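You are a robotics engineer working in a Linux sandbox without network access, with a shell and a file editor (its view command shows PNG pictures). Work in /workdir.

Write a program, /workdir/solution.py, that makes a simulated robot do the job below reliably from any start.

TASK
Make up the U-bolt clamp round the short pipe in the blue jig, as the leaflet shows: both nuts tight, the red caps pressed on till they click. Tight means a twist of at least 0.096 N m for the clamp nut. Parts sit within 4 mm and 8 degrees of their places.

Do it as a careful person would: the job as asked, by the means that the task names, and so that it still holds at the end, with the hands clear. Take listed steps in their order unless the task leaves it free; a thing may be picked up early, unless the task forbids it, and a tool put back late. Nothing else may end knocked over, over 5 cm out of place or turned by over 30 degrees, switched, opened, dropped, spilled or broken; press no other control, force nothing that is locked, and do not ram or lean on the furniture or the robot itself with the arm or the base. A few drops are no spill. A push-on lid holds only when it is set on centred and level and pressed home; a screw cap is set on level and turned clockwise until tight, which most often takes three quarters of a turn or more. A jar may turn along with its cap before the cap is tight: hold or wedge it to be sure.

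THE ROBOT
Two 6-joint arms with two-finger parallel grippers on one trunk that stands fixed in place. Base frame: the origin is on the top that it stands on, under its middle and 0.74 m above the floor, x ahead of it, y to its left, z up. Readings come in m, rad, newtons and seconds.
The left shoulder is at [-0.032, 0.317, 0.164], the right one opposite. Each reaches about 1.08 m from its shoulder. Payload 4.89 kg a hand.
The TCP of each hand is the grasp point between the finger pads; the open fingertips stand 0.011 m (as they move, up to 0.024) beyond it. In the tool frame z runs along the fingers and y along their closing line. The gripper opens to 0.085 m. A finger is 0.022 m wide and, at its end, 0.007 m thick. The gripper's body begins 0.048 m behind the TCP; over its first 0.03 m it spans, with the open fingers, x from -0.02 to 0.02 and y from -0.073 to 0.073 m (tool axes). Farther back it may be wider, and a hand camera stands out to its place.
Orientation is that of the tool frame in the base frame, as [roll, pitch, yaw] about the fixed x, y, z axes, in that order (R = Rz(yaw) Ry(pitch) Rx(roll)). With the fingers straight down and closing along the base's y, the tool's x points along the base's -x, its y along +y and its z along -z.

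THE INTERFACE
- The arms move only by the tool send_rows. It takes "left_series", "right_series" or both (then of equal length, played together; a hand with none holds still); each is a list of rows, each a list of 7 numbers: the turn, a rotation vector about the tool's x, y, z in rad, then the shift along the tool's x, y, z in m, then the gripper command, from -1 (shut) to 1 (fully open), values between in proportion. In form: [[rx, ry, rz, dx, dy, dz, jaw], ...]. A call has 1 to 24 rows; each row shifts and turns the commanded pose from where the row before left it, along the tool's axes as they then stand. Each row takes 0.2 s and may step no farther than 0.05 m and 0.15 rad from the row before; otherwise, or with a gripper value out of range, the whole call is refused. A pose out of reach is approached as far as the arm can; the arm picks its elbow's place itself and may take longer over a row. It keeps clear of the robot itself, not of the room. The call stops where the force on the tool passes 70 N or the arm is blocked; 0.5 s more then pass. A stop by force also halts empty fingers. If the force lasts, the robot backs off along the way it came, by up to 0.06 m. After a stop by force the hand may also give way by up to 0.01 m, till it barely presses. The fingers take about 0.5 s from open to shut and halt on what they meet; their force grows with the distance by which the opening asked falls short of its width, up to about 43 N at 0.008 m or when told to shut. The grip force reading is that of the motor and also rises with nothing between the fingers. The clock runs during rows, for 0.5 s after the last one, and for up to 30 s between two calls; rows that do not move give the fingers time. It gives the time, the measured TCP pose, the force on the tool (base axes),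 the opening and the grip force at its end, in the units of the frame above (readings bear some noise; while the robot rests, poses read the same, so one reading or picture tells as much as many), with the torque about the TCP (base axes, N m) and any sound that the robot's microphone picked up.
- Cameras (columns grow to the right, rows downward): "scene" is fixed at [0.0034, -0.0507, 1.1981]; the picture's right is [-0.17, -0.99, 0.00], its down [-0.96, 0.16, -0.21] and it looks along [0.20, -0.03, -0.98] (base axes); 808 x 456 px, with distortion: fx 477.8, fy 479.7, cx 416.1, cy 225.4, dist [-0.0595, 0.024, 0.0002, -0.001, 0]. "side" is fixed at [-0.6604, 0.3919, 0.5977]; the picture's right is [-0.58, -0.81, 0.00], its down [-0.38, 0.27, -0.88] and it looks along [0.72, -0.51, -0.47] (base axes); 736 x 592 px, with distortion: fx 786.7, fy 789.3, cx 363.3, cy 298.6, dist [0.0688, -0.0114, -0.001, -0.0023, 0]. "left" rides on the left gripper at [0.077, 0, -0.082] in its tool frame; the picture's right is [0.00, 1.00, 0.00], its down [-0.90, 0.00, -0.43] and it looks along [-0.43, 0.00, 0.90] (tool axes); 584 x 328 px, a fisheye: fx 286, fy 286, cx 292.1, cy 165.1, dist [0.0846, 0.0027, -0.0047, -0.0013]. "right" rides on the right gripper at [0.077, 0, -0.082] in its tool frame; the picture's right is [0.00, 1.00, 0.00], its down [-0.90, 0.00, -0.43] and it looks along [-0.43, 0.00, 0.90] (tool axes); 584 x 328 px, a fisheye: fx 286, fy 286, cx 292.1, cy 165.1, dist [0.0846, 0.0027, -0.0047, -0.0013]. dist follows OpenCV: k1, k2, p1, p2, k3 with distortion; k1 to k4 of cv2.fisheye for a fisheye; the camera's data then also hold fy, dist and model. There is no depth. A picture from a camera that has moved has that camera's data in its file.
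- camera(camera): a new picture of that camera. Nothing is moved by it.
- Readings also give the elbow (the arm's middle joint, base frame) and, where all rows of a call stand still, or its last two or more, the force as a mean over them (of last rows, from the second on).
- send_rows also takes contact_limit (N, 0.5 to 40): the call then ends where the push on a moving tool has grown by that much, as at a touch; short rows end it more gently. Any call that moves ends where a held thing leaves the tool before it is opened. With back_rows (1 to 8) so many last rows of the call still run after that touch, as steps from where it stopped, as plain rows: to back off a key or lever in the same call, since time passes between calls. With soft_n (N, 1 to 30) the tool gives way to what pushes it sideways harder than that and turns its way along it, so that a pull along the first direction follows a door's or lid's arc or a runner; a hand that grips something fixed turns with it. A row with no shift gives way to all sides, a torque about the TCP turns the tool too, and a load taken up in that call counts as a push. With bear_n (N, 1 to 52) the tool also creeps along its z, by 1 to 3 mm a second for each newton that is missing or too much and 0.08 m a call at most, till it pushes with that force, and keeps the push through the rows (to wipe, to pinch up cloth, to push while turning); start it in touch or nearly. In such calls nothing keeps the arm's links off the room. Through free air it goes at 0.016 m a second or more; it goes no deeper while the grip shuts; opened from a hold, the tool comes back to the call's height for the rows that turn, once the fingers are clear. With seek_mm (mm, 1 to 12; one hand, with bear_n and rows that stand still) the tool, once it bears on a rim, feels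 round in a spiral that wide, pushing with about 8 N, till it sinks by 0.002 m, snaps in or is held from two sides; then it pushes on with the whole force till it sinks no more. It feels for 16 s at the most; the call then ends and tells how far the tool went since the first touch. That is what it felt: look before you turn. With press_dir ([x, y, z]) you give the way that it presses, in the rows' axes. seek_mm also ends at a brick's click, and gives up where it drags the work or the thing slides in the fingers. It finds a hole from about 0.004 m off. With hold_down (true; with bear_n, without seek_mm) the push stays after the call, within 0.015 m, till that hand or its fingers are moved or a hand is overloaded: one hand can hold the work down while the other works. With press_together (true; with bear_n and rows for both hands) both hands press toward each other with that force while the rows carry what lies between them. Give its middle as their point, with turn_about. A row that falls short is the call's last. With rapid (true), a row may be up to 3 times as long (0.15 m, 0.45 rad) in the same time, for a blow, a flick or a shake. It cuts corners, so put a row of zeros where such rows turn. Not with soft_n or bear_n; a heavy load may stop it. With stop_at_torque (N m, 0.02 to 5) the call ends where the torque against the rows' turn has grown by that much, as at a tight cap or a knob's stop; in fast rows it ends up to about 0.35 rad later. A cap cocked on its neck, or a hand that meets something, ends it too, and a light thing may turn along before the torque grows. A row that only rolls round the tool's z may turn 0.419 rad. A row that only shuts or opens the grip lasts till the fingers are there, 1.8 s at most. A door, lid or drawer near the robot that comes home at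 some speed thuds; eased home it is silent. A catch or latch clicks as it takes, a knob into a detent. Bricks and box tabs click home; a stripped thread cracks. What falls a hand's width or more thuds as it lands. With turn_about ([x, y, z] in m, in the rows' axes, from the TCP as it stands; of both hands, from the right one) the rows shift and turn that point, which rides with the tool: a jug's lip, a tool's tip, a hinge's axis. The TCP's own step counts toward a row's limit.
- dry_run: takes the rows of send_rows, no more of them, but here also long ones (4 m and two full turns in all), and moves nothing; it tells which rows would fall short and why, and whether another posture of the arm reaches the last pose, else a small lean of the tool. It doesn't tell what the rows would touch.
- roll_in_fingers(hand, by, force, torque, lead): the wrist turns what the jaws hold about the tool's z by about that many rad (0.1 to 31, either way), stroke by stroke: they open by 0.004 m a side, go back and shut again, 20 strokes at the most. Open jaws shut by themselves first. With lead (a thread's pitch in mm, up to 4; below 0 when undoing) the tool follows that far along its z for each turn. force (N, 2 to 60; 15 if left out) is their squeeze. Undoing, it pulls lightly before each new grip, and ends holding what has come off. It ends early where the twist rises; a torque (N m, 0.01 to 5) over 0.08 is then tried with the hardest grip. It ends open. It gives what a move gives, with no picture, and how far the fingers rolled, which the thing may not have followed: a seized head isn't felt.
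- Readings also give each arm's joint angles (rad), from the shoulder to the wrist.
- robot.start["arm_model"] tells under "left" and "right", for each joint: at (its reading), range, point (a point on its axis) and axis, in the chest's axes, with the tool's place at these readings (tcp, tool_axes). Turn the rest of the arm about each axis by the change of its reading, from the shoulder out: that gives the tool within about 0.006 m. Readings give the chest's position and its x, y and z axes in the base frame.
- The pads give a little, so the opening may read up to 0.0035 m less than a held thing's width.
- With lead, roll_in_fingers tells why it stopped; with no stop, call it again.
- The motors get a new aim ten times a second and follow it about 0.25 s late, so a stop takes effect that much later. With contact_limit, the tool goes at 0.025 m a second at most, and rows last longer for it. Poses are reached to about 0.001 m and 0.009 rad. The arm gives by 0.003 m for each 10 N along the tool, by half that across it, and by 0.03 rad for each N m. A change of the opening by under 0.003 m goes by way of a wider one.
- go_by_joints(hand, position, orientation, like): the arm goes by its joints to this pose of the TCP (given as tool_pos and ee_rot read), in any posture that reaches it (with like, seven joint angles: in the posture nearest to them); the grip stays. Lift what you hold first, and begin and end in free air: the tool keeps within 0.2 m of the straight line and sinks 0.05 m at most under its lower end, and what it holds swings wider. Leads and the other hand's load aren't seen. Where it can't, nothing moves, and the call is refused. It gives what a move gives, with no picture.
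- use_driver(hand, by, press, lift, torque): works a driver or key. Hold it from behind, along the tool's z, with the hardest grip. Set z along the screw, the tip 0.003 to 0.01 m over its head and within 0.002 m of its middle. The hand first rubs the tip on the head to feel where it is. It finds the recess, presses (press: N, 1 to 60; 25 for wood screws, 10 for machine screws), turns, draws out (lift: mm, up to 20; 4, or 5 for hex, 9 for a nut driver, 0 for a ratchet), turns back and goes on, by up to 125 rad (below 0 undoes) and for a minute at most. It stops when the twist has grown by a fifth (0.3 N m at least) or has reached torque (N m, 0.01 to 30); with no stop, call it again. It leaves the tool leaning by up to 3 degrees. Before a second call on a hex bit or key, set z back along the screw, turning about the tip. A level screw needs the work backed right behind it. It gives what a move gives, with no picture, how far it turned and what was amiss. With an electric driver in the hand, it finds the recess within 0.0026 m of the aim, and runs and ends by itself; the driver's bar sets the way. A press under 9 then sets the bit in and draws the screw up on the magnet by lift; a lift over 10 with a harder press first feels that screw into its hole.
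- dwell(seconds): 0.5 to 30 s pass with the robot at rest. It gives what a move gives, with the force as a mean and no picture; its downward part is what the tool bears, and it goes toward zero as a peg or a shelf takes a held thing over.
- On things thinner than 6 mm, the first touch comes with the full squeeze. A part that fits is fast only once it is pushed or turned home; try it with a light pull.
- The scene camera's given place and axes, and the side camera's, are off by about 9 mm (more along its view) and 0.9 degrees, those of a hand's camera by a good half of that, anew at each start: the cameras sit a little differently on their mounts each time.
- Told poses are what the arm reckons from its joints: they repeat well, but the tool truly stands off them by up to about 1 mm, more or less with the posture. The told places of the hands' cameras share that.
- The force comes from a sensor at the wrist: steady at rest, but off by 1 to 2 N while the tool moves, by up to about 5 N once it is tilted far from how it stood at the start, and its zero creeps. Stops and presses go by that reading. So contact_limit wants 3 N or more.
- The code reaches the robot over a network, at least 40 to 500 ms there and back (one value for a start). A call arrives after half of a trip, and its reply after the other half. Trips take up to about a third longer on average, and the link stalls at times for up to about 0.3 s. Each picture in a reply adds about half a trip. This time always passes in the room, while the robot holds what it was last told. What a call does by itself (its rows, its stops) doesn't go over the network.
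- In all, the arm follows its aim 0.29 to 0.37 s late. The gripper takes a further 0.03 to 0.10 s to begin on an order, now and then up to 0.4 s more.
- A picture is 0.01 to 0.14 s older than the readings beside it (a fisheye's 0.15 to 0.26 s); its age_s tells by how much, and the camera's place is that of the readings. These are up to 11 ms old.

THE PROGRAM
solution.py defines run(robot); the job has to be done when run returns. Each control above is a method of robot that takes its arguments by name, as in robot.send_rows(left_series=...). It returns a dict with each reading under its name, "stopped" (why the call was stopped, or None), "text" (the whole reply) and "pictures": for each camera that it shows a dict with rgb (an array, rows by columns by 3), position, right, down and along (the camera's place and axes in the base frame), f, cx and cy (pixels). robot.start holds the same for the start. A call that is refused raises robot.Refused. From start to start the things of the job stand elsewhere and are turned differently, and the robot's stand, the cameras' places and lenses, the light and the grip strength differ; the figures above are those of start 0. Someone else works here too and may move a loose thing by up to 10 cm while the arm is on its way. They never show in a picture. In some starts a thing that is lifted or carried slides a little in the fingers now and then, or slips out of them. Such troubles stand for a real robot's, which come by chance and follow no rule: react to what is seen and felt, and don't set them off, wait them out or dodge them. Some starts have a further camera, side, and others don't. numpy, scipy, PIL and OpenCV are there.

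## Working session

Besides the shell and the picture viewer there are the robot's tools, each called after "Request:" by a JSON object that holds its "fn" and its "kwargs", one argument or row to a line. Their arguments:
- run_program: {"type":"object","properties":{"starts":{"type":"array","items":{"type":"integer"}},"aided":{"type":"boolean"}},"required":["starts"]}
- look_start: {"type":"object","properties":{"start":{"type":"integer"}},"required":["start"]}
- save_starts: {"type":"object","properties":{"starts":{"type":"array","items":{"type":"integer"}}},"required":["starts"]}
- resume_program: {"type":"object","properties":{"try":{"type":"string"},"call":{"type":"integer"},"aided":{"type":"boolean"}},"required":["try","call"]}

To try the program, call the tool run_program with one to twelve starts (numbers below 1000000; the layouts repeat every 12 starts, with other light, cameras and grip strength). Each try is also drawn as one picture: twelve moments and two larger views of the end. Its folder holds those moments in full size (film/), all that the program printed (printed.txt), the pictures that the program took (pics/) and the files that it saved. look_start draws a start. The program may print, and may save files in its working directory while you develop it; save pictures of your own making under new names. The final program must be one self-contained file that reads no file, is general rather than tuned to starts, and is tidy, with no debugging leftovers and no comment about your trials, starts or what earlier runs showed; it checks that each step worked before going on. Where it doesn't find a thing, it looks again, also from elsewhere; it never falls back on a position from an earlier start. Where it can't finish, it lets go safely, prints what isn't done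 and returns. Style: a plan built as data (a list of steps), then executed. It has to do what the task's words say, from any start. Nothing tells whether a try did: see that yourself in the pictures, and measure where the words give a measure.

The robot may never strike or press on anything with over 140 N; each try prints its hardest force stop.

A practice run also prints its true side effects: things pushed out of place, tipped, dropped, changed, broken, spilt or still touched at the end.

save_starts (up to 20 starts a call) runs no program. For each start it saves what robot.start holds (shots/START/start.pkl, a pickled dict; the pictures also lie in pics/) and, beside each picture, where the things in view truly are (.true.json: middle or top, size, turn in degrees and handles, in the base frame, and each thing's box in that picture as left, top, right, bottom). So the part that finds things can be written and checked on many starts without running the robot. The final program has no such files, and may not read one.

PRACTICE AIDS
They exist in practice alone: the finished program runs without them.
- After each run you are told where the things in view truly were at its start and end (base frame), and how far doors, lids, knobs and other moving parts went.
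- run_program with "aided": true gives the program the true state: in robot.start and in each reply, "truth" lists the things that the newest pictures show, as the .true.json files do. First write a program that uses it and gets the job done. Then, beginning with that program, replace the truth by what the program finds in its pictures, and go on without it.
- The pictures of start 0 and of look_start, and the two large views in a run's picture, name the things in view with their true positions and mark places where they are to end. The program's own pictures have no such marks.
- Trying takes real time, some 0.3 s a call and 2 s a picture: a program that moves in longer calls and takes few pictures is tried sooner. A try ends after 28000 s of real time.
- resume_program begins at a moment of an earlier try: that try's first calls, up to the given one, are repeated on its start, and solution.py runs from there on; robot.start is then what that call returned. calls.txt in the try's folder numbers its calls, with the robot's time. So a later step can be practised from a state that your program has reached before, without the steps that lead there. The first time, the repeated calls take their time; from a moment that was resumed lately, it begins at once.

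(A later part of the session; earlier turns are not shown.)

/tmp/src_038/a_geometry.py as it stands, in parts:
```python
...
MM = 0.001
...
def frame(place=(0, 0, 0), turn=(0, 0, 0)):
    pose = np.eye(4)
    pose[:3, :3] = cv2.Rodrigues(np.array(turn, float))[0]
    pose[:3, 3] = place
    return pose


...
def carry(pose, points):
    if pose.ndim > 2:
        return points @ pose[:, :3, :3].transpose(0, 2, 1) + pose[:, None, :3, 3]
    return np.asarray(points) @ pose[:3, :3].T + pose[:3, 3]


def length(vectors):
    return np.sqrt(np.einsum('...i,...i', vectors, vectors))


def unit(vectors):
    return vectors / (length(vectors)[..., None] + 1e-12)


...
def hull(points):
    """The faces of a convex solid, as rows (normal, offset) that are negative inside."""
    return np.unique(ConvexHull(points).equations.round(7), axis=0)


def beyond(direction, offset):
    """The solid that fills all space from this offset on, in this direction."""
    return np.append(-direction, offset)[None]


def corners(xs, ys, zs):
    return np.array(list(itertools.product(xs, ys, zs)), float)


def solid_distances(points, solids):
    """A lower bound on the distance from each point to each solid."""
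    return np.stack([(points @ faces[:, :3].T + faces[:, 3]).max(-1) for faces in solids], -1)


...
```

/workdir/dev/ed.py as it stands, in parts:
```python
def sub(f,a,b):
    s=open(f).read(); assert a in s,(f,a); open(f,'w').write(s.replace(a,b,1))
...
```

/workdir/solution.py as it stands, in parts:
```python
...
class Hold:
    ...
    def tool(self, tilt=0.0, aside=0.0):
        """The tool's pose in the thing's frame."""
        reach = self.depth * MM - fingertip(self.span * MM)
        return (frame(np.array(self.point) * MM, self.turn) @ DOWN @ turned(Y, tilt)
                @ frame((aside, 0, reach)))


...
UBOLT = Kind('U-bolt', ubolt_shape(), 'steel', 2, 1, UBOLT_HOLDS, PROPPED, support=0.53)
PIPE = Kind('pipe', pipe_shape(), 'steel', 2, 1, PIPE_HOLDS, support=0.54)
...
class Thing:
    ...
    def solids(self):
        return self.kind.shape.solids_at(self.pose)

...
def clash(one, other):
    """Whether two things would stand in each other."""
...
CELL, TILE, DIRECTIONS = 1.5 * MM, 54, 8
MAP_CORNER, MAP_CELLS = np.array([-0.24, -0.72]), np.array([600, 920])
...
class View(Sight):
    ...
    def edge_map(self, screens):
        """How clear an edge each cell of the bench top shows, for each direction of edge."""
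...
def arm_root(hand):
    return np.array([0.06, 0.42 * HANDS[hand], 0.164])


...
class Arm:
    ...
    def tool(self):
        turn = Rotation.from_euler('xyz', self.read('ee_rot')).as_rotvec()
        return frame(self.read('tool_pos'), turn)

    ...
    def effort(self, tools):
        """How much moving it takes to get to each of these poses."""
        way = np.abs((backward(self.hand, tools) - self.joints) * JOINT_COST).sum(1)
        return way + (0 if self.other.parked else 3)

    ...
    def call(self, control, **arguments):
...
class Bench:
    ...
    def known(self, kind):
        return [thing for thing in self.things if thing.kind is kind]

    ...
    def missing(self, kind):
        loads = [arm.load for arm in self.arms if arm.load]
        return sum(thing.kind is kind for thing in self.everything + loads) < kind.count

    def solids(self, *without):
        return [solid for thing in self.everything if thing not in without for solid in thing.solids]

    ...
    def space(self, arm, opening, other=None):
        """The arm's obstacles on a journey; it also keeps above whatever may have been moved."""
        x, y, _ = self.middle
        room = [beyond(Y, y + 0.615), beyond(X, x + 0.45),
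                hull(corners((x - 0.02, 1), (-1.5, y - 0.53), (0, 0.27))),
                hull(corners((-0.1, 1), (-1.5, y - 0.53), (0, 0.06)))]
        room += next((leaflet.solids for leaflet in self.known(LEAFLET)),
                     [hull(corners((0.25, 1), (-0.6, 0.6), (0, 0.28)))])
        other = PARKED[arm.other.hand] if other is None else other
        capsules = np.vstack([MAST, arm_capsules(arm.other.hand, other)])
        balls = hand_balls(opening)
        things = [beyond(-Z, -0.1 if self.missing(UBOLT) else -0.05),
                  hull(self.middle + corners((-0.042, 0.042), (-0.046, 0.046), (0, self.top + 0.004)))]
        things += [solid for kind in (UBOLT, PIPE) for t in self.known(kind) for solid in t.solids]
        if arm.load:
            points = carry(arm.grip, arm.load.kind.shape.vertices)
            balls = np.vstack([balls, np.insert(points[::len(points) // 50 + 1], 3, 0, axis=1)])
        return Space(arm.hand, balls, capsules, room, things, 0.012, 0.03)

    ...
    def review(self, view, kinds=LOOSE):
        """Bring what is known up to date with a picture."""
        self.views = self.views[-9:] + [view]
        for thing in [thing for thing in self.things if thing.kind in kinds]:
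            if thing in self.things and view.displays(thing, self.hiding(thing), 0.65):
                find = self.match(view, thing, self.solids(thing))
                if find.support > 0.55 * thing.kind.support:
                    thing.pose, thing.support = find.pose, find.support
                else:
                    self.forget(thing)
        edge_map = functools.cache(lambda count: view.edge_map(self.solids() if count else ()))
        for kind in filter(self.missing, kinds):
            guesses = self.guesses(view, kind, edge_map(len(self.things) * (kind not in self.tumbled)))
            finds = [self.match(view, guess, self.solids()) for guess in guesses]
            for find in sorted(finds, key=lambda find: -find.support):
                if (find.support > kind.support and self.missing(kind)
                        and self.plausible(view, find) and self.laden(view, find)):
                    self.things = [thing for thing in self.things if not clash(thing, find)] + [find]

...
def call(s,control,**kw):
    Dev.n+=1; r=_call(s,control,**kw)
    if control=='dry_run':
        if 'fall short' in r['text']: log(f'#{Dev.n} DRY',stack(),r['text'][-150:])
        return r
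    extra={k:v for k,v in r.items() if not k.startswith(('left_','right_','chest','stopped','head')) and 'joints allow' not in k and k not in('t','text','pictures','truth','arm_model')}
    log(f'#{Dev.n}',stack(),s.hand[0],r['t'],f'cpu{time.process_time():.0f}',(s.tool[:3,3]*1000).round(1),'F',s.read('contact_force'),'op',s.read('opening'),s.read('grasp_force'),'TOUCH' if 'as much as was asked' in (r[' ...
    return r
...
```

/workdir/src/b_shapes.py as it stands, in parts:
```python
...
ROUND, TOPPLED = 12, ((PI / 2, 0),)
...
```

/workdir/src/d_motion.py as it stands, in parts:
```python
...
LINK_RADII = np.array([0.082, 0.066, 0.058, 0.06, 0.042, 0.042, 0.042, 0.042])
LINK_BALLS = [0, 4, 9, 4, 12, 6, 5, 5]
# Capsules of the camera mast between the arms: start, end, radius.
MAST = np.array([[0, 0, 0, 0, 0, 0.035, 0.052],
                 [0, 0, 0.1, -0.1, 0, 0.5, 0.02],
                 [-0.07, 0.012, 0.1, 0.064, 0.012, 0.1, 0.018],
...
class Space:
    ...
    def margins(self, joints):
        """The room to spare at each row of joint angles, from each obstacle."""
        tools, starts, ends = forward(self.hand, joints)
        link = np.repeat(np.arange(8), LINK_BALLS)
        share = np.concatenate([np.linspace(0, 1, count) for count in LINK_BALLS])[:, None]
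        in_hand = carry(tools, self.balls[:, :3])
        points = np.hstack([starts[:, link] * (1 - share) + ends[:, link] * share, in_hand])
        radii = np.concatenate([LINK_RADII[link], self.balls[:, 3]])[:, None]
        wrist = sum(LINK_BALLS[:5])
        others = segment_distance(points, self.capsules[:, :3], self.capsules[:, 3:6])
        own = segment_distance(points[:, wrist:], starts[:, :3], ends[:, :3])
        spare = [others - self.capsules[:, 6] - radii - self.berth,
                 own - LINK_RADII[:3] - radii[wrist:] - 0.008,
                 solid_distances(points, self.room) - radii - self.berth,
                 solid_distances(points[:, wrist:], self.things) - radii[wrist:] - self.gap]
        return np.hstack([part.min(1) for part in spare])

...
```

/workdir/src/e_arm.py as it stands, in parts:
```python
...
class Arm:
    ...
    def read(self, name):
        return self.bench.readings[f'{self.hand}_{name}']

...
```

View /workdir/runs/045_start56/film.png

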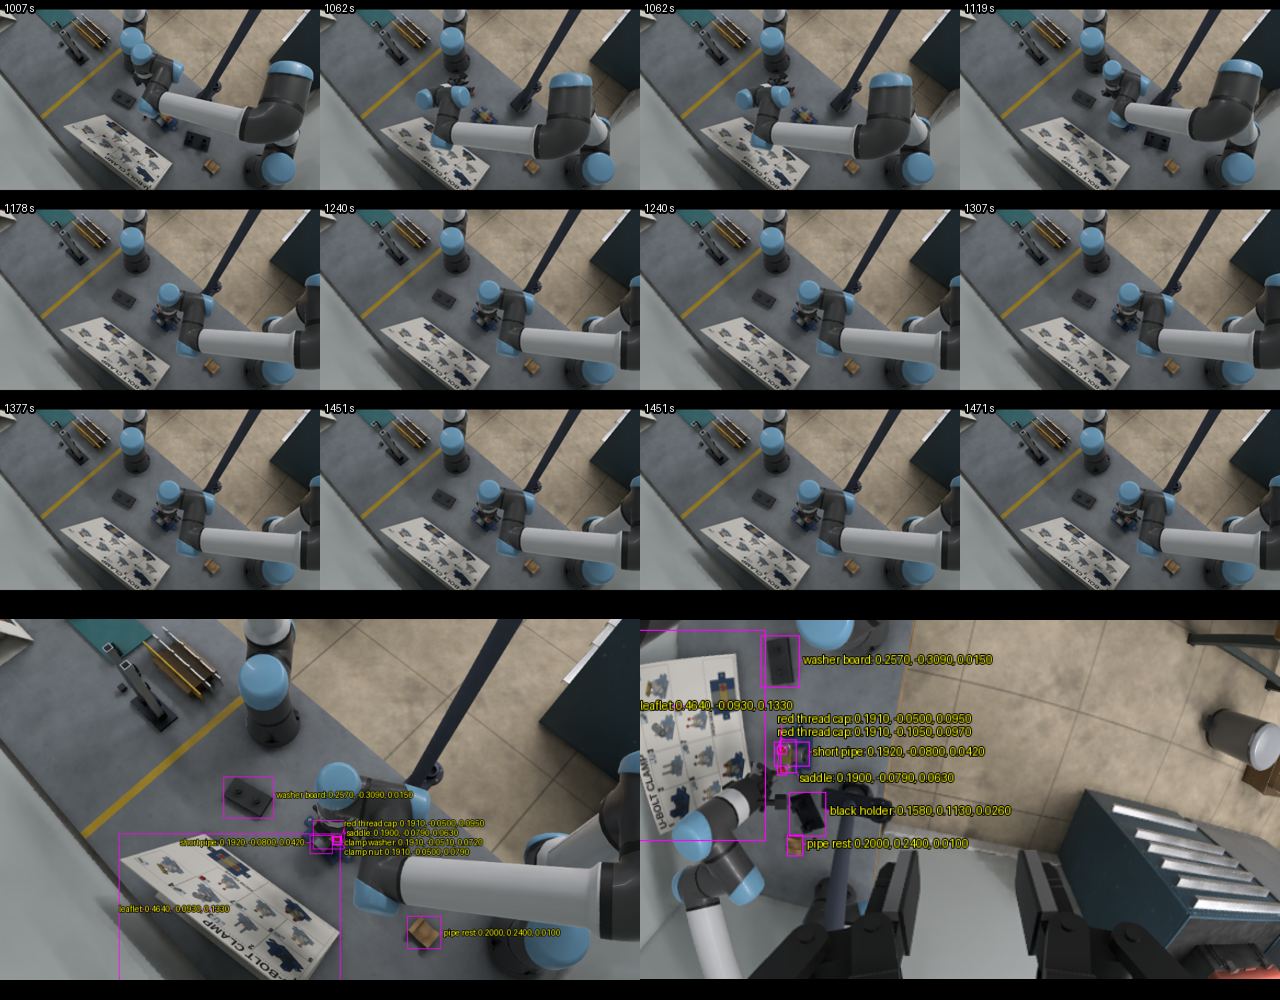

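```bash
cd /workdir && cat src/c_vision.py
```

```text
# ---------------------------------------------------------------- seeing

CELL, TILE, DIRECTIONS = 1.5 * MM, 54, 8
MAP_CORNER, MAP_CELLS = np.array([-0.24, -0.72]), np.array([600, 920])


class Sight:
    """What a hand's camera takes in from one pose of the hand."""

    def __init__(self, arm, tool, screens):
        self.arm, self.lens, self.tool, self.screens = arm, arm.lens, tool, screens

    @property
    def eye(self):
        return carry(self.tool, self.arm.mount[:3, 3])

    def spread(self, angle):
        """How far from the picture's middle a ray at this angle falls, in focal lengths."""
        k = np.append(self.lens.get('dist', []), np.zeros(5))
        if self.lens.get('model') == 'fisheye':
            return angle * np.polyval([k[3], k[2], k[1], k[0], 1], angle ** 2)
        slope = np.tan(angle)
        return slope * np.polyval([k[4], k[1], k[0], 1], slope ** 2)

    def project(self, points):
        local = carry(inverse(self.tool @ self.arm.mount), points)
        aside = length(local[..., :2]) + 1e-12
        scale = self.spread(np.arctan2(aside, local[..., 2]).clip(0, 1.4)) / aside
        focus = self.lens['f'], self.lens.get('fy', self.lens['f'])
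        return local[..., :2] * scale[..., None] * focus + (self.lens['cx'], self.lens['cy'])

    def shows(self, points, screens=(), border=3):
        pixels = self.project(points)
        seen = ((pixels > border) & (pixels + border < self.lens['rgb'].shape[1::-1])).all(-1)
        seen[seen] = ~screened(points[seen], self.eye, [*self.screens, *screens])
        return seen

    def displays(self, thing, screens, share):
        """Whether this share of the thing's outline is in sight, and not too far aslant."""
        shape, pose = thing.kind.shape, thing.pose
        seen = self.shows(carry(pose, shape.outline(carry(inverse(pose), self.eye))[0]), screens)
        steep = max(unit(self.eye - point)[2] for point in (thing.centre, pose[:3, 3]))
        close_up = not thing.kind.large and length(self.eye - thing.centre) < 0.19
        return seen.sum() > share * len(seen) and steep > (0.53 if close_up else 0.7)

    def covers(self, spots, screens=(), radius=0.02):
        """Which spots of the bench show whole, and not too far aslant to make out a part."""
        rims = (spots[:, None] + circle(0.01 * Z, radius, count=4)).reshape(-1, 3)
        whole = self.shows(rims, screens).reshape(-1, 4).all(1)
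        return whole & (unit(self.eye - spots)[:, 2] > 0.74)


class View(Sight):
    """A picture from a hand's camera."""

    def __init__(self, arm, tool, screens, rgb):
        super().__init__(arm, tool, screens)
        self.rgb = cv2.GaussianBlur(rgb.astype(np.float32), (0, 0), 0.7)
        self.slopes = np.gradient(self.rgb, axis=(1, 0))
        self.grain = np.percentile(length(np.hypot(*self.slopes)), 40)
        self.grey = np.median(self.rgb[:len(rgb) * 2 // 3].reshape(-1, 3), axis=0)

    def outline(self, shape, pose, screens=()):
        """The shape's visible edge points, and the edges' normals in the picture."""
        points, tangents = shape.outline(carry(inverse(pose), self.eye))
        seen = self.shows(carry(pose, points), screens)
        points, tangents = points[seen], tangents[seen]
        run = self.project(carry(pose, points + MM * tangents)) - self.project(carry(pose, points))
        return points, unit(run[:, ::-1] * (1, -1))

    def coloured(self, kind, pose, screens=()):
        """Whether the picture has the kind's colour just inside its outline."""
        points, _ = self.outline(kind.shape, pose, screens)
        if not len(points):
            return False
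        inside = carry(pose, 0.8 * points + 0.2 * kind.shape.edges[:, :3].mean(0))
        patch = sampled(self.rgb, self.project(inside)[None])[0]
        return tinted(kind.colour, *(np.median(patch, axis=0) + 4) / (self.grey + 4))

    def matches(self, shape, pose, reach, screens=()):
        """For each edge point, the nearest clear edge of the picture within reach (pixels)."""
        points, normals = self.outline(shape, pose, screens)
        if not len(points):
            return points, normals, normals, np.zeros(0)
        pixels = self.project(carry(pose, points))
        steps = np.arange(-reach - 0.5, reach + 0.51, 0.5)
        grid = pixels[:, None] + steps[:, None] * normals[:, None]
        right, down = (sampled(slope, grid, cv2.INTER_CUBIC) for slope in self.slopes)
        cos, sin = normals.T[..., None, None]
        slope, askew = length(right * cos + down * sin), length(right * sin - down * cos)[:, 1:-1]
        before, peak, after = slope[:, :-2], slope[:, 1:-1], slope[:, 2:]
        offset = steps[1:-1] + (before - after) / np.minimum(before - 2 * peak + after, -1e-6) / 4
        strength = np.where((peak >= before) & (peak >= after) & (peak > askew), peak, 0)
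        best = np.arange(len(points)), (strength * np.exp(-(steps[1:-1] / reach) ** 2)).argmax(1)
        weights = (strength ** 2 / (strength ** 2 + 2 * askew ** 2 + (2.5 * self.grain) ** 2))[best]
        return points, normals, pixels + offset[best].clip(-9, 9)[:, None] * normals, weights

    def gleam(self, shape, poses, seen=slice(None)):
        """For each pose, how clearly the shape's bars show as light streaks with darker sides."""
        bars = shape.bars[seen]
        points = carry(poses, bars[:, :3])
        across = unit(np.cross(carry(poses, bars[:, :3] + bars[:, 3:6]) - points, self.eye - points))
        light = np.array([sampled(self.rgb, self.project(points + aside * MM * across))[..., :2]
                          for aside in (-7, 7, -2.5, 0, 2.5)]).mean(-1) + 8
        contrast = np.log(light[2:].mean(0) / light[:2].max(0)).clip(-0.05)
        return (contrast / (np.abs(contrast) + 0.15)).mean(-1)

    def bulge(self, pose):
        """How much lighter a pipe at this pose shows along its middle than along its sides."""
        spine, axis = carry(pose, PIPE.shape.bars[:, :3]), pose[:3, 0]
        across = unit(np.cross(axis, self.eye - spine)) * PIPE.width / 2
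        skin = np.array([spine + np.sin(angle) * across + np.cos(angle) * np.cross(across, axis)
                         for angle in (-1, 1, -0.4, 0, 0.4)])
        light = sampled(self.rgb, self.project(skin)).mean(-1) + 8
        return np.percentile(np.log(light[2:].mean(0) / light[:2].mean(0)), 25).clip(-0.2, 0.35)

    def gapes(self, top):
        """Whether a standing cap shows its dark mouth at its top."""
        middle, rim = sampled(self.rgb, self.project([circle(top, 0.0025), circle(top, 0.007)]))
        return np.median(middle[:, 0]) < 0.72 * np.percentile(rim[:, 0], 80)

    def edge_map(self, screens):
        """How clear an edge each cell of the bench top shows, for each direction of edge."""
        ticks = [low + (4 * np.arange(n // 4) + 1.5) * CELL for low, n in zip(MAP_CORNER, MAP_CELLS)]
        coarse = np.stack(np.meshgrid(*ticks, [0.0], indexing='ij'), -1)[:, :, 0]
        seen = self.shows(coarse.reshape(-1, 3), screens).reshape(coarse.shape[:2])
        pixels, seen = (cv2.resize(part.astype(np.float32), None, fx=4, fy=4)
                        for part in (self.project(coarse), seen))
        plan = cv2.GaussianBlur(sampled(self.rgb, pixels), (0, 0), 0.6)
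        slope_x, slope_y = np.gradient(plan, axis=(0, 1))
        xx, xy, yy = (np.einsum('ijk,ijk->ij', a, b) for a, b in
                      ((slope_x, slope_x), (slope_x, slope_y), (slope_y, slope_y)))
        layers = []
        for angle in np.arange(DIRECTIONS) * PI / DIRECTIONS:
            along = xx * np.cos(angle) ** 2 + xy * np.sin(2 * angle) + yy * np.sin(angle) ** 2
            clear = (xx + yy - 3 * along).clip(0) / (xx + yy + (2 * self.grain) ** 2)
            clear = np.where(seen > 0.9, clear, 0.1).astype(np.float32)
            layers.append((clear + cv2.dilate(clear, np.ones((3, 3)))) / 2)
        return sliding_window_view(np.array(layers), (TILE, TILE), axis=(1, 2))

    def proposals(self, edge_map, shape, poses, tiles):
        """Shifted copies of these poses where the shape matches the map, the best first."""
        found, eye = [], self.eye
        steep = unit(eye - tiles)[:, 2]
        for tile in tiles[(self.shows(tiles, border=-40) & (steep > 0.62)) | (steep > 0.8)]:
            scores = []
            for pose in (moved(pose, tile) for pose in poses):
                points, tangents = shape.outline(carry(inverse(pose), eye))
                rays = carry(pose, [points, points + MM * tangents]) - eye
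                stretch = -eye[2] / rays[..., 2:]
                spots, ahead = (eye + rays * stretch)[..., :2]
                layer = np.round(np.arctan2(*(ahead - spots).T[::-1]) * DIRECTIONS / PI).astype(int)
                cells = np.round((spots - MAP_CORNER) / CELL - TILE / 2).clip(0, MAP_CELLS - TILE)
                scores.append(edge_map[(layer % DIRECTIONS, *cells.astype(int).T)].sum(0)
                              / (len(spots) + 1))
            best, choice = np.max(scores, 0), np.argmax(scores, 0)
            for cell in np.argwhere((best > 0.3) & (best == cv2.dilate(best, np.ones((9, 9))))):
                shift = np.append((cell - TILE / 2) * CELL / np.append(stretch, 1).mean(), 0)
                found.append((best[tuple(cell)], moved(poses[choice[tuple(cell)]], tile + shift)))
        taken = []
        for _, pose in sorted(found, key=lambda find: -find[0])[:80]:
            if all(length(pose[:3, 3] - place) > 0.005 for place in taken):
                taken.append(pose[:3, 3])
                yield pose


def sampled(image, pixels, method=cv2.INTER_LINEAR):
    return cv2.remap(image, pixels.astype(np.float32), None, method,
                     borderMode=cv2.BORDER_REPLICATE)


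def misfit(view, pose, matches):
    points, normals, targets, _ = matches
    return ((view.project(carry(pose, points)) - targets) * normals).sum(1)


def support(view, pose, matches):
    """The share of a shape's edges that were found where they should be."""
    hits = matches[3] * (np.abs(misfit(view, pose, matches)) < 1)
    return hits.sum() / (len(hits) + 2)


def fit(view, shape, guess, slack, screens=(), axes=np.eye(3), reaches=(4, 2.5, 1.5)):
    """The pose near the guess that best lays the shape's edges on the picture's edges.

    slack gives the likely error of the guess along and about the axes; 0 holds it.
    Returns the pose and its support.
    """
    spans = np.diag(slack)[:, np.nonzero(slack)[0]]
    state = np.zeros(spans.shape[1])

    def posed(values):
        return moved(guess, axes @ (spans @ values)[:3], axes @ (spans @ values)[3:])

    def errors(values):
        return np.append(misfit(view, posed(values), found) * found[3], 0.2 * values)

    for reach in reaches:
        found = view.matches(shape, posed(state), reach, screens)
        state = least_squares(errors, state, loss='cauchy', f_scale=reach / 3, max_nfev=8).x
    return posed(state), support(view, posed(state), found)


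def best_fit(view, shape, guesses, slack, *args, **options):
    best = guesses[0], 0.0
    for guess in guesses:
        best = max(best, fit(view, shape, guess, slack, *args, **options), key=lambda f: f[1])
        if best[1] > 0.85:
            break
    return best


def around(pose, radius):
    """The pose, and four more that are shifted a little to each side."""
    return [pose] + [moved(pose, shift) for shift in circle(0 * Z, radius, count=4)]


def fit_resting(view, thing, screens, leaning):
    kind, guess = thing.kind, thing.pose
    spin = 0 if kind.folds == ROUND and thing.upright else 0.005 / kind.radius
    twists = [spin * Z, *circle(0 * Z, 0.1, count=4 * leaning)]
    starts = around(guess, 0.003) + [moved(guess, turn=twist) for twist in twists]
    slack = [0.004, 0.004, 0.002 * leaning, 0.15 * leaning, 0.15 * leaning, spin]
    pose, backing = best_fit(view, kind.shape, starts, slack, screens)
    if kind is PIPE:
        backing += 0.4 * view.bulge(pose)
    if kind is CAP and abs(pose[2, 2]) > 0.9:
        backing *= view.gapes(Thing(kind, pose).centre + 0.007 * Z) != thing.upright
    return Thing(kind, pose, backing * (1 if view.coloured(kind, pose, screens) else 0.6))


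def fit_fallen(views, thing, solids):
    """Find how a bent bar lies by ever finer random trials: flat, unless something props it up.

    One view is enough to keep track of it, but it takes two that agree to count as a find.
    """
    def refined(pose, freedom):
        def varied(trial):
            return moved(pose @ to_middle, *trial) @ inverse(to_middle)

        for spread in 0.87 ** np.arange(16):
            trials = RANDOM.normal(0, spread, (120, 2, 3)) * [[0.005], [0.13]] * freedom
            poses = np.array([varied(trial) for trial in trials])
            gaps = solid_distances(carry(poses, spine), [*solids, beyond(-Z, 0)]).min(-1)
            scores = np.mean([view.gleam(kind.shape, poses, seen) for view, seen in sights], 0)
            scores -= 60 * (0.005 - gaps).clip(0).mean(-1)
            pose = varied(trials[scores.argsort()[-8:]].mean(0))
        return pose

    kind = thing.kind
    spine, to_middle = kind.shape.bars[:, :3], frame(kind.shape.vertices.mean(0))
    sights = [(view, view.shows(carry(thing.pose, spine) + 0.008 * Z, solids)) for view in views]
    sights = [(view, seen) for view, seen in sights
              if seen.mean() > 0.6 and unit(view.eye - thing.centre)[2] > 0.7][-5:]
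    if len(sights) < 2:
        glimpse = views[-1].gleam(kind.shape, thing.pose[None])[0]
        return replace(thing, support=min(glimpse, kind.support))
    pose = refined(thing.pose, 1)
    middle = carry(pose, to_middle[:3, 3]) * (1, 1, 0)
    flat = frame(middle, np.arctan2(pose[1, 2], pose[0, 2]) * Z) @ kind.resting(PI / 2)
    if solid_distances(carry(flat, spine), solids).min() > 0.003:
        pose = refined(flat @ turned(Z, PI * (pose[2, 0] > 0)), [X + Y, Z])
    backing = sorted(view.gleam(kind.shape, pose[None], seen)[0] for view, seen in sights)[-2]
    return Thing(kind, pose, backing)


def sighting(view, shape, guess):
    """The edges of a thing that stands within a few centimetres of the guess."""
    place = guess[:3, 3]
    poses = [moved(guess, -place, yaw * Z) for yaw in np.linspace(-0.08, 0.08, 9)]
    guesses = list(view.proposals(view.edge_map(()), shape, poses, place[None]))[:2] + [guess]
    pose, _ = best_fit(view, shape, guesses, [0.01, 0.01, 0.005, 0, 0, 0.03], reaches=(5, 3, 2))
    return view.matches(shape, pose, 2)


def adjust_mount(arm, views, shape, guess):
    """Fit the camera's mount and a fixed thing's pose to several views; returns that pose."""
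    def apply(state):
        arm.mount = arm.told_mount @ frame(0.004 * state[:3], 0.007 * state[3:6])
        return moved(guess, (*0.02 * state[6:8], 0), 0.05 * state[8] * Z)

    def errors(state):
        pose = apply(state)
        misfits = [misfit(view, pose, edges) * edges[3] for view, edges in zip(views, found)]
        return np.concatenate(misfits + [0.5 * state])

    state, found = np.zeros(9), [sighting(view, shape, guess) for view in views]
    for reach in (3, 2, 1.5, 1.5):
        state = least_squares(errors, state, loss='soft_l1', f_scale=0.4).x
        pose = apply(state)
        found = [view.matches(shape, pose, reach) for view in views]
    if min(support(view, pose, edges) for view, edges in zip(views, found)) < 0.35:
        arm.mount = arm.told_mount
        raise Setback(f'the views from the {arm.hand} hand disagree')
    return pose
```

```bash
cd /workdir && cat > /tmp/e3.py <<'EOF'
exec(open('/workdir/dev/ed.py').read())
sub(V,"spin = 0 if kind.folds == ROUND and thing.upright else 0.005 / kind.radius","spin = 0 if kind.folds == ROUND and abs(guess[2, 2]) > 0.9 else 0.005 / kind.radius")
sub(M,'''LINK_BALLS = [0, 4, 9, 4, 12, 6, 5, 5]
''','''LINK_BALLS = [0, 4, 9, 4, 12, 6, 5, 5]
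# How far the wrist's housings stand out of their capsules.
HOUSINGS = np.array([0, 0, 0, 0, 0, 0.025, 0.012, 0.012])
''')
sub(M,'''        wrist = sum(LINK_BALLS[:5])
''','''        housings = np.append(HOUSINGS[link], 0 * self.balls[:, 3])[:, None]
        wrist = sum(LINK_BALLS[:5])
''')
sub(M,"solid_distances(points, self.room) - radii - self.berth,","solid_distances(points, self.room) - radii - housings - self.berth,")
EOF
grep -c HOUSINGS src/d_motion.py; python /tmp/e3.py && (OMP_NUM_THREADS=1 python dev/feas.py 0 1 2 3 4 5 > /tmp/f1.txt 2>&1 & OMP_NUM_THREADS=1 python dev/feas.py 6 7 8 9 10 11 > /tmp/f2.txt 2>&1; wait); cat /tmp/f1.txt /tmp/f2.txt | cut -c1-330; cat dev/harness.py | head -70
```

```text
0
0 3s [5, 5] ['pipe rest'] U-bolt:l2 tilt0.2 [-15.  -0.  79.] [0.207 0.146]-> | pipe:l2 | saddle:r2 tilt0.2 [-2. -0. 32.] [0.001 0.165]->[0.112 0.108] | washer:r2 | washer:r2 | nut:l2 | nut:l2 tilt0.3 [ 2. -0. 27.] [ 0.131 -0.323]->[ 0.137 -0.267] | cap:l2 | cap:l2
1 15s [5, 5] [] U-bolt:r2 | pipe:l2 | saddle:r2 | washer:r2 | washer:l2 | nut:l2 | nut:r2 tight | cap:l2 tight tilt0.0 [ 4. -0. 27.] [ 0.148 -0.006]->[0.212 0.033] | cap:l2 tight tilt0.2 [-4. -0. 28.] [ 0.107 -0.029]->[ 0.112 -0.117]
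2 3s [5, 5] [] U-bolt:r2 | pipe:r2 tilt0.4 [19. -0. 44.] [0.084 0.049]->[ 0.312 -0.042] | saddle:r2 | washer:r2 | washer:l2 | nut:r2 | nut:r2 | cap:r2 | cap:r2
3 3s [5, 5] [] U-bolt:l2 tilt0.2 [-15.  -0.  79.] [0.229 0.18 ]-> | pipe:r2 | saddle:l2 | washer:r2 | washer:r2 | nut:r2 | nut:l2 | cap:r2 | cap:r2
4 3s [5, 5] [] U-bolt:r2 | pipe:r2 | saddle:r2 | washer:l2 | washer:l2 | nut:l2 | nut:l2 | cap:r2 | cap:l2
5 7s [5, 5] [] U-bolt:l2 | pipe:r2 tight tilt0.4 [23. -0. 44.] [0.027 0.094]->[0.112 0.108] | saddle:l2 | washer:r2 | washer:l2 | nut:r2 | nut:l2 tight tilt0.3 [ 2. -0. 27.] [ 0.067 -0.058]->[ 0.112 -0.117] | cap:r2 | cap:l2
6 4s [5, 5] [] U-bolt:l2 tilt0.2 [-15.  -0.  79.] [0.285 0.073]-> | pipe:r2 | saddle:r2 | washer:r2 | washer:r2 | nut:l2 | nut:l2 tight tilt0.2 [-5. -0. 28.] [-0.019 -0.347]->[ 0.112 -0.192] | cap:r2 | cap:l2 tight
7 3s [5, 5] [] U-bolt:l2 tilt0.2 [-15.  -0.  79.] [0.287 0.115]-> | pipe:l2 | saddle:r2 | washer:r2 | washer:r2 | nut:r2 | nut:r2 | cap:r2 | cap:l2 tight
8 3s [5, 5] [] U-bolt:r2 | pipe:l2 | saddle:r2 | washer:r2 | washer:r2 | nut:l2 | nut:l2 tight | cap:r2 | cap:l2
9 3s [5, 5] [] U-bolt:r2 | pipe:l2 | saddle:r2 | washer:l2 | washer:l2 | nut:l2 | nut:l2 | cap:r2 | cap:r2
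10 7s [5, 5] [] U-bolt:l2 | pipe:l2 | saddle:r2 tilt0.3 [-4. -0. 32.] [0.054 0.109]->[0.112 0.083] | washer:r2 | washer:l2 | nut:r2 | nut:r2 | cap:r2 | cap:l2 tight tilt0.0 [-6. -0. 27.] [ 0.11  -0.026]->[ 0.137 -0.117]
11 3s [5, 5] [] U-bolt:r2 | pipe:r2 tilt0.2 [33. -0. 28.] [0.04  0.274]->[0.112 0.208] | saddle:l2 | washer:l2 | washer:l2 | nut:r2 | nut:r2 | cap:r2 | cap:l2
# development only: logs calls, saves views, compares with the layout's true places
import pickle,time,sys,os,glob
sys.path.insert(0,'/workdir/dev'); import lay
np.set_printoptions(precision=4,suppress=True,linewidth=200)
NAMES={'U-bolt':'u-bolt','pipe':'short pipe','washer':'clamp washer','nut':'clamp nut','cap':'red thread cap','holder':'black holder'}
class Dev: n=0; log=None; truth=None; t0=time.time()
def log(*a):
    if Dev.log is None: Dev.log=open('log.txt','w')
    print(*a,file=Dev.log,flush=True)
def stack():
    f=sys._getframe(2); names=[]
    while f and f.f_code.co_name!='run': names.append(f.f_code.co_name); f=f.f_back
    return '<'.join([n for n in names if n not in('send','call')][:3])
_call,_look,_pic,_match=Arm.call,Arm.look,Arm.picture,Bench.match
def call(s,control,**kw):
    Dev.n+=1; r=_call(s,control,**kw)
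    if control=='dry_run':
        if 'fall short' in r['text']: log(f'#{Dev.n} DRY',stack(),r['text'][-150:])
        return r
    extra={k:v for k,v in r.items() if not k.startswith(('left_','right_','chest','stopped','head')) and 'joints allow' not in k and k not in('t','text','pictures','truth','arm_model')}
    log(f'#{Dev.n}',stack(),s.hand[0],r['t'],f'cpu{time.process_time():.0f}',(s.tool[:3,3]*1000).round(1),'F',s.read('contact_force'),'op',s.read('opening'),s.read('grasp_force'),'TOUCH' if 'as much as was asked' in (r['stopped'] or '') else r['stopped'] or '',extra or '')
    return r
def picture(s):
    Dev.n+=1; r=s.bench.robot.camera(camera=s.hand); Dev.truth=r.get('truth'); Dev.pic=r['pictures'][s.hand]; return Dev.pic
def look(s):
    v=_look(s); v.n=Dev.n; b=s.bench; tag=stack().split('<')[0]
    pickle.dump(dict(Dev.pic,tool=v.tool,hand=s.hand,opening=s.read('opening'),joints=s.joints,truth=Dev.truth,mount=s.mount,grip=s.grip,load=s.load and s.load.kind.name,jig=s.jig,
        things=[(t.kind.name,t.pose) for t in b.things],mounted=[(t.kind.name,t.pose) for t in b.mounted.values()]),open(f'v{Dev.n:03d}_{tag}.pkl','wb'))
    pickle.dump({a.hand:(a.mount,a.jig) for a in b.arms},open('cal.pkl','wb'))
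    log(f'#{Dev.n} look',stack())
    return v
def near(kind,c):
    T=[t for t in Dev.truth or [] if t['name']==NAMES.get(kind.name,kind.name)]
    return min(T,key=lambda t:length(t['centre']-c)) if T else None
def match(s,view,thing,screens):
    f=_match(s,view,thing,screens); t=near(f.kind,f.centre); keep=thing in s.things
    if keep or f.support>.4: log(f"    {'keep' if keep else 'scan'} v{view.n} {f.kind.name} {(f.centre[:2]*1000).round(1)} {f.support:.2f}",(f"err {length((t['centre']-f.centre)[:2])*1000:.1f}" if f.kind is not UBOLT else f"err {((t['centre']-carry(f.pose,.0445*Z))*1000).round()} tilt {np.degrees(np.arccos(f.pose[2,2])):.0f}/{t['tilt']}") if t else '')
    return f
_best=best_fit
def best_fit(view,shape,guesses,*a,**k):
    pose,sup=_best(view,shape,guesses,*a,**k); fr=sys._getframe(1); who=fr.f_code.co_name
    if who in('measure_grip','measure_studs','inspect'):
        A=view.tool[:3,:3].T if who=='measure_grip' else np.eye(3); sh,tu=difference(guesses[0],pose); kind=next((k for k in LOOSE if k.shape is shape),UBOLT)
        V=kind.shape.vertices; c=carry(pose,(V.min(0)+V.max(0))/2); t=near(kind,c)
        log(f'    FIT {who} v{view.n} {kind.name} {sup:.2f} d',(A@sh*1000).round(1),np.degrees(A@tu).round(1),*(['true-fit',(A@(t['centre']-c)*1000).round(1),'tilt',t['tilt']] if t else []))
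        if who=='inspect' and Dev.truth: log('    TRUE',' '.join(f"{t['name'].split()[-1]}{np.round((t['centre']-view.arm.jig[:3,3])*1000).astype(int).tolist()}t{t['tilt']}" for t in Dev.truth if 'centre' in t and length((t['centre']-view.arm.jig[:3,3])[:2])<.06))
    return pose,sup
def setback(s,*a): Exception.__init__(s,*a); log('SETBACK',*a)
Setback.__init__=setback
_carry=carry_out
def carry_out(b,step):
    log('STEP',step.name,f'#{Dev.n}'); return _carry(b,step)
_pick=pick_up
def pick_up(g):
    log('GRASP',g.thing.kind.name,g.arm.hand,g.thing.kind.holds.index(g.hold) if g.hold is g.thing.kind.holds[0] else g.hold.point,'plain' if g.final else 'relay','roomy' if g.roomy else 'tight',(g.tool[:3,3]*1000).round(0),g.tool[:3,2].round(2)); return _pick(g)
Arm.call,Arm.look,Arm.picture,Bench.match=call,look,picture,match
_settle=Arm.settle
def settle(s,goal):
    log('    AIM',(goal[:3,3]*1000).round(1)); return _settle(s,goal)
Arm.settle=settle
_mg=measure_grip
def measure_grip(arm,view,*a):
    _mg(arm,view,*a); k=arm.load.kind; V=k.shape.vertices; m=(V.min(0)+V.max(0))/2; c=carry(view.tool@arm.grip,m); t=near(k,c); A=view.tool[:3,:3].T
    log(f'    GRIP {k.name} est',((carry(arm.grip,m)-carry(inverse(arm.grasp.local),m))*1000).round(1),*(['true-est',(A@(t['centre']-c)*1000).round(1),'tilt',t['tilt'],'yaw',round((t['yaw']-np.degrees(np.arctan2(view.tool[1,1],view.tool[0,1]))+45)%90-45)] if t else []),'toolx',view.tool[:2,0].round(1))
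_lower=lower
def lower(arm,pose):
    k=arm.load.kind; r=_lower(arm,pose); log(f'    LOWER {k.name} left {r*1000:.1f}'); return r
```

```bash
cd /workdir && cat src/a_geometry.py build.py dev/lint.py; python build.py; python dev/lint.py; awk 'length>100{print FILENAME":"FNR": "$0}' src/*.py
```

```text
"""Make up a U-bolt clamp round a short pipe in a jig, with two arms and their hand cameras.

Parts are found by fitting their edges to the pictures, moves are planned against a
model of the arms and the bench, and the job itself is the list of steps in PLAN.
Poses are 4 x 4 matrices. Lengths are in metres, but the parts are drawn in millimetres.
"""
import functools
import itertools
from dataclasses import dataclass, replace

import cv2
import numpy as np
from numpy.lib.stride_tricks import sliding_window_view
from scipy.optimize import least_squares
from scipy.spatial import ConvexHull
from scipy.spatial.transform import Rotation

MM = 0.001
PI = np.pi
X, Y, Z = np.eye(3)
inverse = np.linalg.inv


class Setback(Exception):
    """An action did not work out; the step may be tried again."""


# ---------------------------------------------------------------- geometry

def frame(place=(0, 0, 0), turn=(0, 0, 0)):
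    pose = np.eye(4)
    pose[:3, :3] = cv2.Rodrigues(np.array(turn, float))[0]
    pose[:3, 3] = place
    return pose


def turned(axis, angle):
    return frame(turn=axis * angle)


def turns(count, span=2 * PI):
    return np.arange(count) * span / count


def moved(pose, shift=(0, 0, 0), turn=(0, 0, 0)):
    """The pose shifted, and turned about its own origin, in the outer frame's axes."""
    result = frame(turn=turn) @ pose
    result[:3, 3] = pose[:3, 3] + shift
    return result


def at_height(pose, height):
    return moved(pose, (height - pose[2, 3]) * Z)


def carry(pose, points):
    if pose.ndim > 2:
        return points @ pose[:, :3, :3].transpose(0, 2, 1) + pose[:, None, :3, 3]
    return np.asarray(points) @ pose[:3, :3].T + pose[:3, 3]


def length(vectors):
    return np.sqrt(np.einsum('...i,...i', vectors, vectors))


def unit(vectors):
    return vectors / (length(vectors)[..., None] + 1e-12)


def difference(start, end):
    """The shift and the rotation vector that lead from one pose to another."""
    turn = Rotation.from_matrix(end[:3, :3] @ start[:3, :3].T).as_rotvec()
    return end[:3, 3] - start[:3, 3], turn


def straight(start, end, step=0.03, twist=0.14):
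    """Evenly spaced poses along a straight line, without the first."""
    shift, turn = difference(start, end)
    count = int(max(length(shift) / step, length(turn) / twist)) + 1
    return [moved(start, shift * k / count, turn * k / count) for k in range(1, count + 1)]


def segment_distance(points, starts, ends):
    """Distances from points (..., n, 3) to segments (..., m, 3), as (..., n, m)."""
    along = (ends - starts)[..., None, :, :]
    offset = points[..., :, None, :] - starts[..., None, :, :]
    share = np.einsum('...i,...i', offset, along) / (length(along) ** 2 + 1e-12)
    return length(offset - np.clip(share, 0, 1)[..., None] * along)


def hull(points):
    """The faces of a convex solid, as rows (normal, offset) that are negative inside."""
    return np.unique(ConvexHull(points).equations.round(7), axis=0)


def beyond(direction, offset):
    """The solid that fills all space from this offset on, in this direction."""
    return np.append(-direction, offset)[None]


def corners(xs, ys, zs):
    return np.array(list(itertools.product(xs, ys, zs)), float)


def solid_distances(points, solids):
    """A lower bound on the distance from each point to each solid."""
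    return np.stack([(points @ faces[:, :3].T + faces[:, 3]).max(-1) for faces in solids], -1)


def screened(points, eye, solids, inset=0.3 * MM):
    """Which points have a solid between them and the eye."""
    hidden = np.zeros(len(points), bool)
    for faces in solids:
        depth = points @ faces[:, :3].T + faces[:, 3] + inset
        rate = (eye - points) @ faces[:, :3].T + 1e-12
        enter = np.where(rate < 0, -depth / rate, 0).max(1).clip(0)
        leave = np.where(rate > 0, -depth / rate, 1).min(1).clip(None, 1)
        hidden |= enter < leave
    return hidden


import glob,sys
src=''.join(open(f).read() for f in sorted(glob.glob('/workdir/src/*.py')))
for f in sys.argv[1:]: src+='\n\n'+open(f'/workdir/dev/{f}.py').read()
open('/workdir/solution.py','w').write(src); import runpy; runpy.run_path('/workdir/solution.py')['run']
print(src.count('\n'),'lines')
import ast,builtins,glob,collections
src=''.join(open(f).read() for f in sorted(glob.glob('/workdir/src/*.py'))); t=ast.parse(src)
st=collections.Counter(); ld=collections.Counter()
for n in ast.walk(t):
    if isinstance(n,ast.Name): (ld if isinstance(n.ctx,ast.Load) else st)[n.id]+=1
    elif isinstance(n,(ast.FunctionDef,ast.ClassDef)): st[n.name]+=1
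    elif isinstance(n,ast.arg): st[n.arg]+=1
    elif isinstance(n,ast.alias): st[n.asname or n.name]+=1
at={n.attr for n in ast.walk(t) if isinstance(n,ast.Attribute) and isinstance(n.ctx,ast.Load)}
print('undefined',[k for k in ld if k not in st and not hasattr(builtins,k)]); print('unused',[k for k in st if k not in ld and k not in at])
for f in ast.walk(t):
    if isinstance(f,ast.FunctionDef):
        s={n.id for n in ast.walk(f) if isinstance(n,ast.Name) and isinstance(n.ctx,ast.Store)}; l={n.id for n in ast.walk(f) if isinstance(n,ast.Name) and isinstance(n.ctx,ast.Load)}
        if s-l-{'_'}: print('unused local',f.name,s-l-{'_'})
import symtable
top=symtable.symtable(src,'s','exec'); G={s.get_name() for s in top.get_symbols() if s.is_assigned() or s.is_imported()}
def walk(tb):
    for s in tb.get_symbols():
        if s.is_global() and s.get_name() not in G and not hasattr(builtins,s.get_name()): print('undefined global',tb.get_name(),s.get_name())
    for c in tb.get_children(): walk(c)
walk(top); print('long',[i+1 for i,l in enumerate(src.split('\n')) if len(l)>100])
1886 lines
undefined ['refusal', 'setback']
unused ['_']
undefined global top self
long [274, 564, 586, 1129, 1221, 1253, 1278, 1283, 1461, 1548, 1647]
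src/b_shapes.py:153:         profile = np.array([(8.5 * s, 0, 8.5), (18.5 * s, 0, 0), (20 * s, 0, 8.5), (42 * s, 0, 8.5)])
src/c_vision.py:104:         across = unit(np.cross(carry(poses, bars[:, :3] + bars[:, 3:6]) - points, self.eye - points))
src/c_vision.py:126:         ticks = [low + (4 * np.arange(n // 4) + 1.5) * CELL for low, n in zip(MAP_CORNER, MAP_CELLS)]
src/e_arm.py:138:         reply = self.call('roll_in_fingers', hand=self.hand, by=angle, torque=torque, lead=pitch / MM)
src/f_bench.py:35:         return [solid for thing in self.everything if thing not in without for solid in thing.solids]
src/f_bench.py:67:                   hull(self.middle + corners((-0.042, 0.042), (-0.046, 0.046), (0, self.top + 0.004)))]
src/f_bench.py:92:             guesses = self.guesses(view, kind, edge_map(len(self.things) * (kind not in self.tumbled)))
src/f_bench.py:97:                     self.things = [thing for thing in self.things if not clash(thing, find)] + [find]
src/g_handling.py:82:             cost += arm.effort(tool)[0] + 25 * max(length(tool[:3, 3] - arm_root(arm.hand)) - 0.5, 0)
src/g_handling.py:169:     shifts = [0 * X, 1.5 * X, -1.5 * X, -3 * X] + [z * Z for z in range(4, 25 if kind.large else 9, 3)]
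src/h_task.py:14:     """One step of the job. place is where its part sits (mm) and yaw its turn, in the jig's frame."""
```

```bash
cd /workdir && cat > /tmp/e4.py <<'EOF'
exec(open('/workdir/dev/ed.py').read())
sub(S,"profile = np.array([(8.5 * s, 0, 8.5), (18.5 * s, 0, 0), (20 * s, 0, 8.5), (42 * s, 0, 8.5)])",
      "profile = np.array([(8.5, 0, 8.5), (18.5, 0, 0), (20, 0, 8.5), (42, 0, 8.5)]) * (s, 1, 1)")
sub(V,'''        points = carry(poses, bars[:, :3])
        across = unit(np.cross(carry(poses, bars[:, :3] + bars[:, 3:6]) - points, self.eye - points))
''','''        points, ahead = carry(poses, bars[:, :3]), carry(poses, bars[:, :3] + bars[:, 3:6])
        across = unit(np.cross(ahead - points, self.eye - points))
''')
sub(V,'''        ticks = [low + (4 * np.arange(n // 4) + 1.5) * CELL for low, n in zip(MAP_CORNER, MAP_CELLS)]
''','''        ticks = [low + np.arange(1.5, count, 4) * CELL for low, count in zip(MAP_CORNER, MAP_CELLS)]
''')
sub(A,'''        reply = self.call('roll_in_fingers', hand=self.hand, by=angle, torque=torque, lead=pitch / MM)
''','''        reply = self.call('roll_in_fingers', hand=self.hand, by=angle, torque=torque,
                          lead=pitch / MM)
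''')
sub(B,'''        return [solid for thing in self.everything if thing not in without for solid in thing.solids]
''','''        things = [thing for thing in self.everything if thing not in without]
        return [solid for thing in things for solid in thing.solids]
''')
sub(B,'''        things = [beyond(-Z, -0.1 if self.missing(UBOLT) else -0.05),
                  hull(self.middle + corners((-0.042, 0.042), (-0.046, 0.046), (0, self.top + 0.004)))]
        things += [solid for kind in (UBOLT, PIPE) for t in self.known(kind) for solid in t.solids]
''','''        work = corners((-0.042, 0.042), (-0.046, 0.046), (0, self.top + 0.004))
        things = [beyond(-Z, -0.1 if self.missing(UBOLT) else -0.05), hull(self.middle + work)]
        things += [solid for tall in self.known(UBOLT) + self.known(PIPE) for solid in tall.solids]
''')
sub(B,'''            guesses = self.guesses(view, kind, edge_map(len(self.things) * (kind not in self.tumbled)))
''','''            masked = 0 if kind in self.tumbled else len(self.things)
            guesses = self.guesses(view, kind, edge_map(masked))
''')
sub(B,"edge_map = functools.cache(lambda count: view.edge_map(self.solids() if count else ()))","edge_map = functools.cache(lambda masked: view.edge_map(self.solids() if masked else ()))")
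sub(B,'''                    self.things = [thing for thing in self.things if not clash(thing, find)] + [find]
''','''                    self.things = [thing for thing in self.things if not clash(thing, find)]
                    self.things.append(find)
''')
sub(H,'''            cost += arm.effort(tool)[0] + 25 * max(length(tool[:3, 3] - arm_root(arm.hand)) - 0.5, 0)
''','''            stretch = max(length(tool[:3, 3] - arm_root(arm.hand)) - 0.5, 0)
            cost += arm.effort(tool)[0] + 25 * stretch
''')
sub(H,'''    shifts = [0 * X, 1.5 * X, -1.5 * X, -3 * X] + [z * Z for z in range(4, 25 if kind.large else 9, 3)]
''','''    shifts = [x * X for x in (0, 1.5, -1.5, -3)]
    shifts += [z * Z for z in range(4, 25 if kind.large else 9, 3)]
''')
sub(T,'"""One step of the job. place is where its part sits (mm) and yaw its turn, in the jig\'s frame."""','"""One step of the job, with the place (mm) and the turn of its part in the jig\'s frame."""')
import glob,re
for f in sorted(glob.glob('/workdir/src/*.py')):
    s=open(f).read().strip('\n')+'\n'
    open(f,'w').write(s if f.endswith('a_geometry.py') else '\n\n'+s)
EOF
python /tmp/e4.py && python build.py && python dev/lint.py && grep -n -B3 "^# ------" solution.py | head -50; rm -rf /tmp/src_046; cp -r src /tmp/src_046
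```

```text
1890 lines
undefined ['refusal', 'setback']
unused ['_']
undefined global top self
long []
25-    """An action did not work out; the step may be tried again."""
26-
27-
28:# ---------------------------------------------------------------- geometry
--
119-    return hidden
120-
121-
122:# ---------------------------------------------------------------- the things
--
460-    return not related and (enters(one, other) or enters(other, one))
461-
462-
463:# ---------------------------------------------------------------- seeing
--
757-    return pose
758-
759-
760:# ---------------------------------------------------------------- the arms
--
989-    return rows
990-
991-
992:# ---------------------------------------------------------------- driving an arm
--
1185-    return frame((place[0], place[1], height), yaw * Z) @ DOWN @ turned(Y, tilt)
1186-
1187-
1188:# ---------------------------------------------------------------- the bench
--
1381-        return views
1382-
1383-
1384:# ---------------------------------------------------------------- handling
--
1637-    raise Setback(f'the {kind.name} could not be taken upright')
1638-
1639-
1640:# ---------------------------------------------------------------- the job
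```

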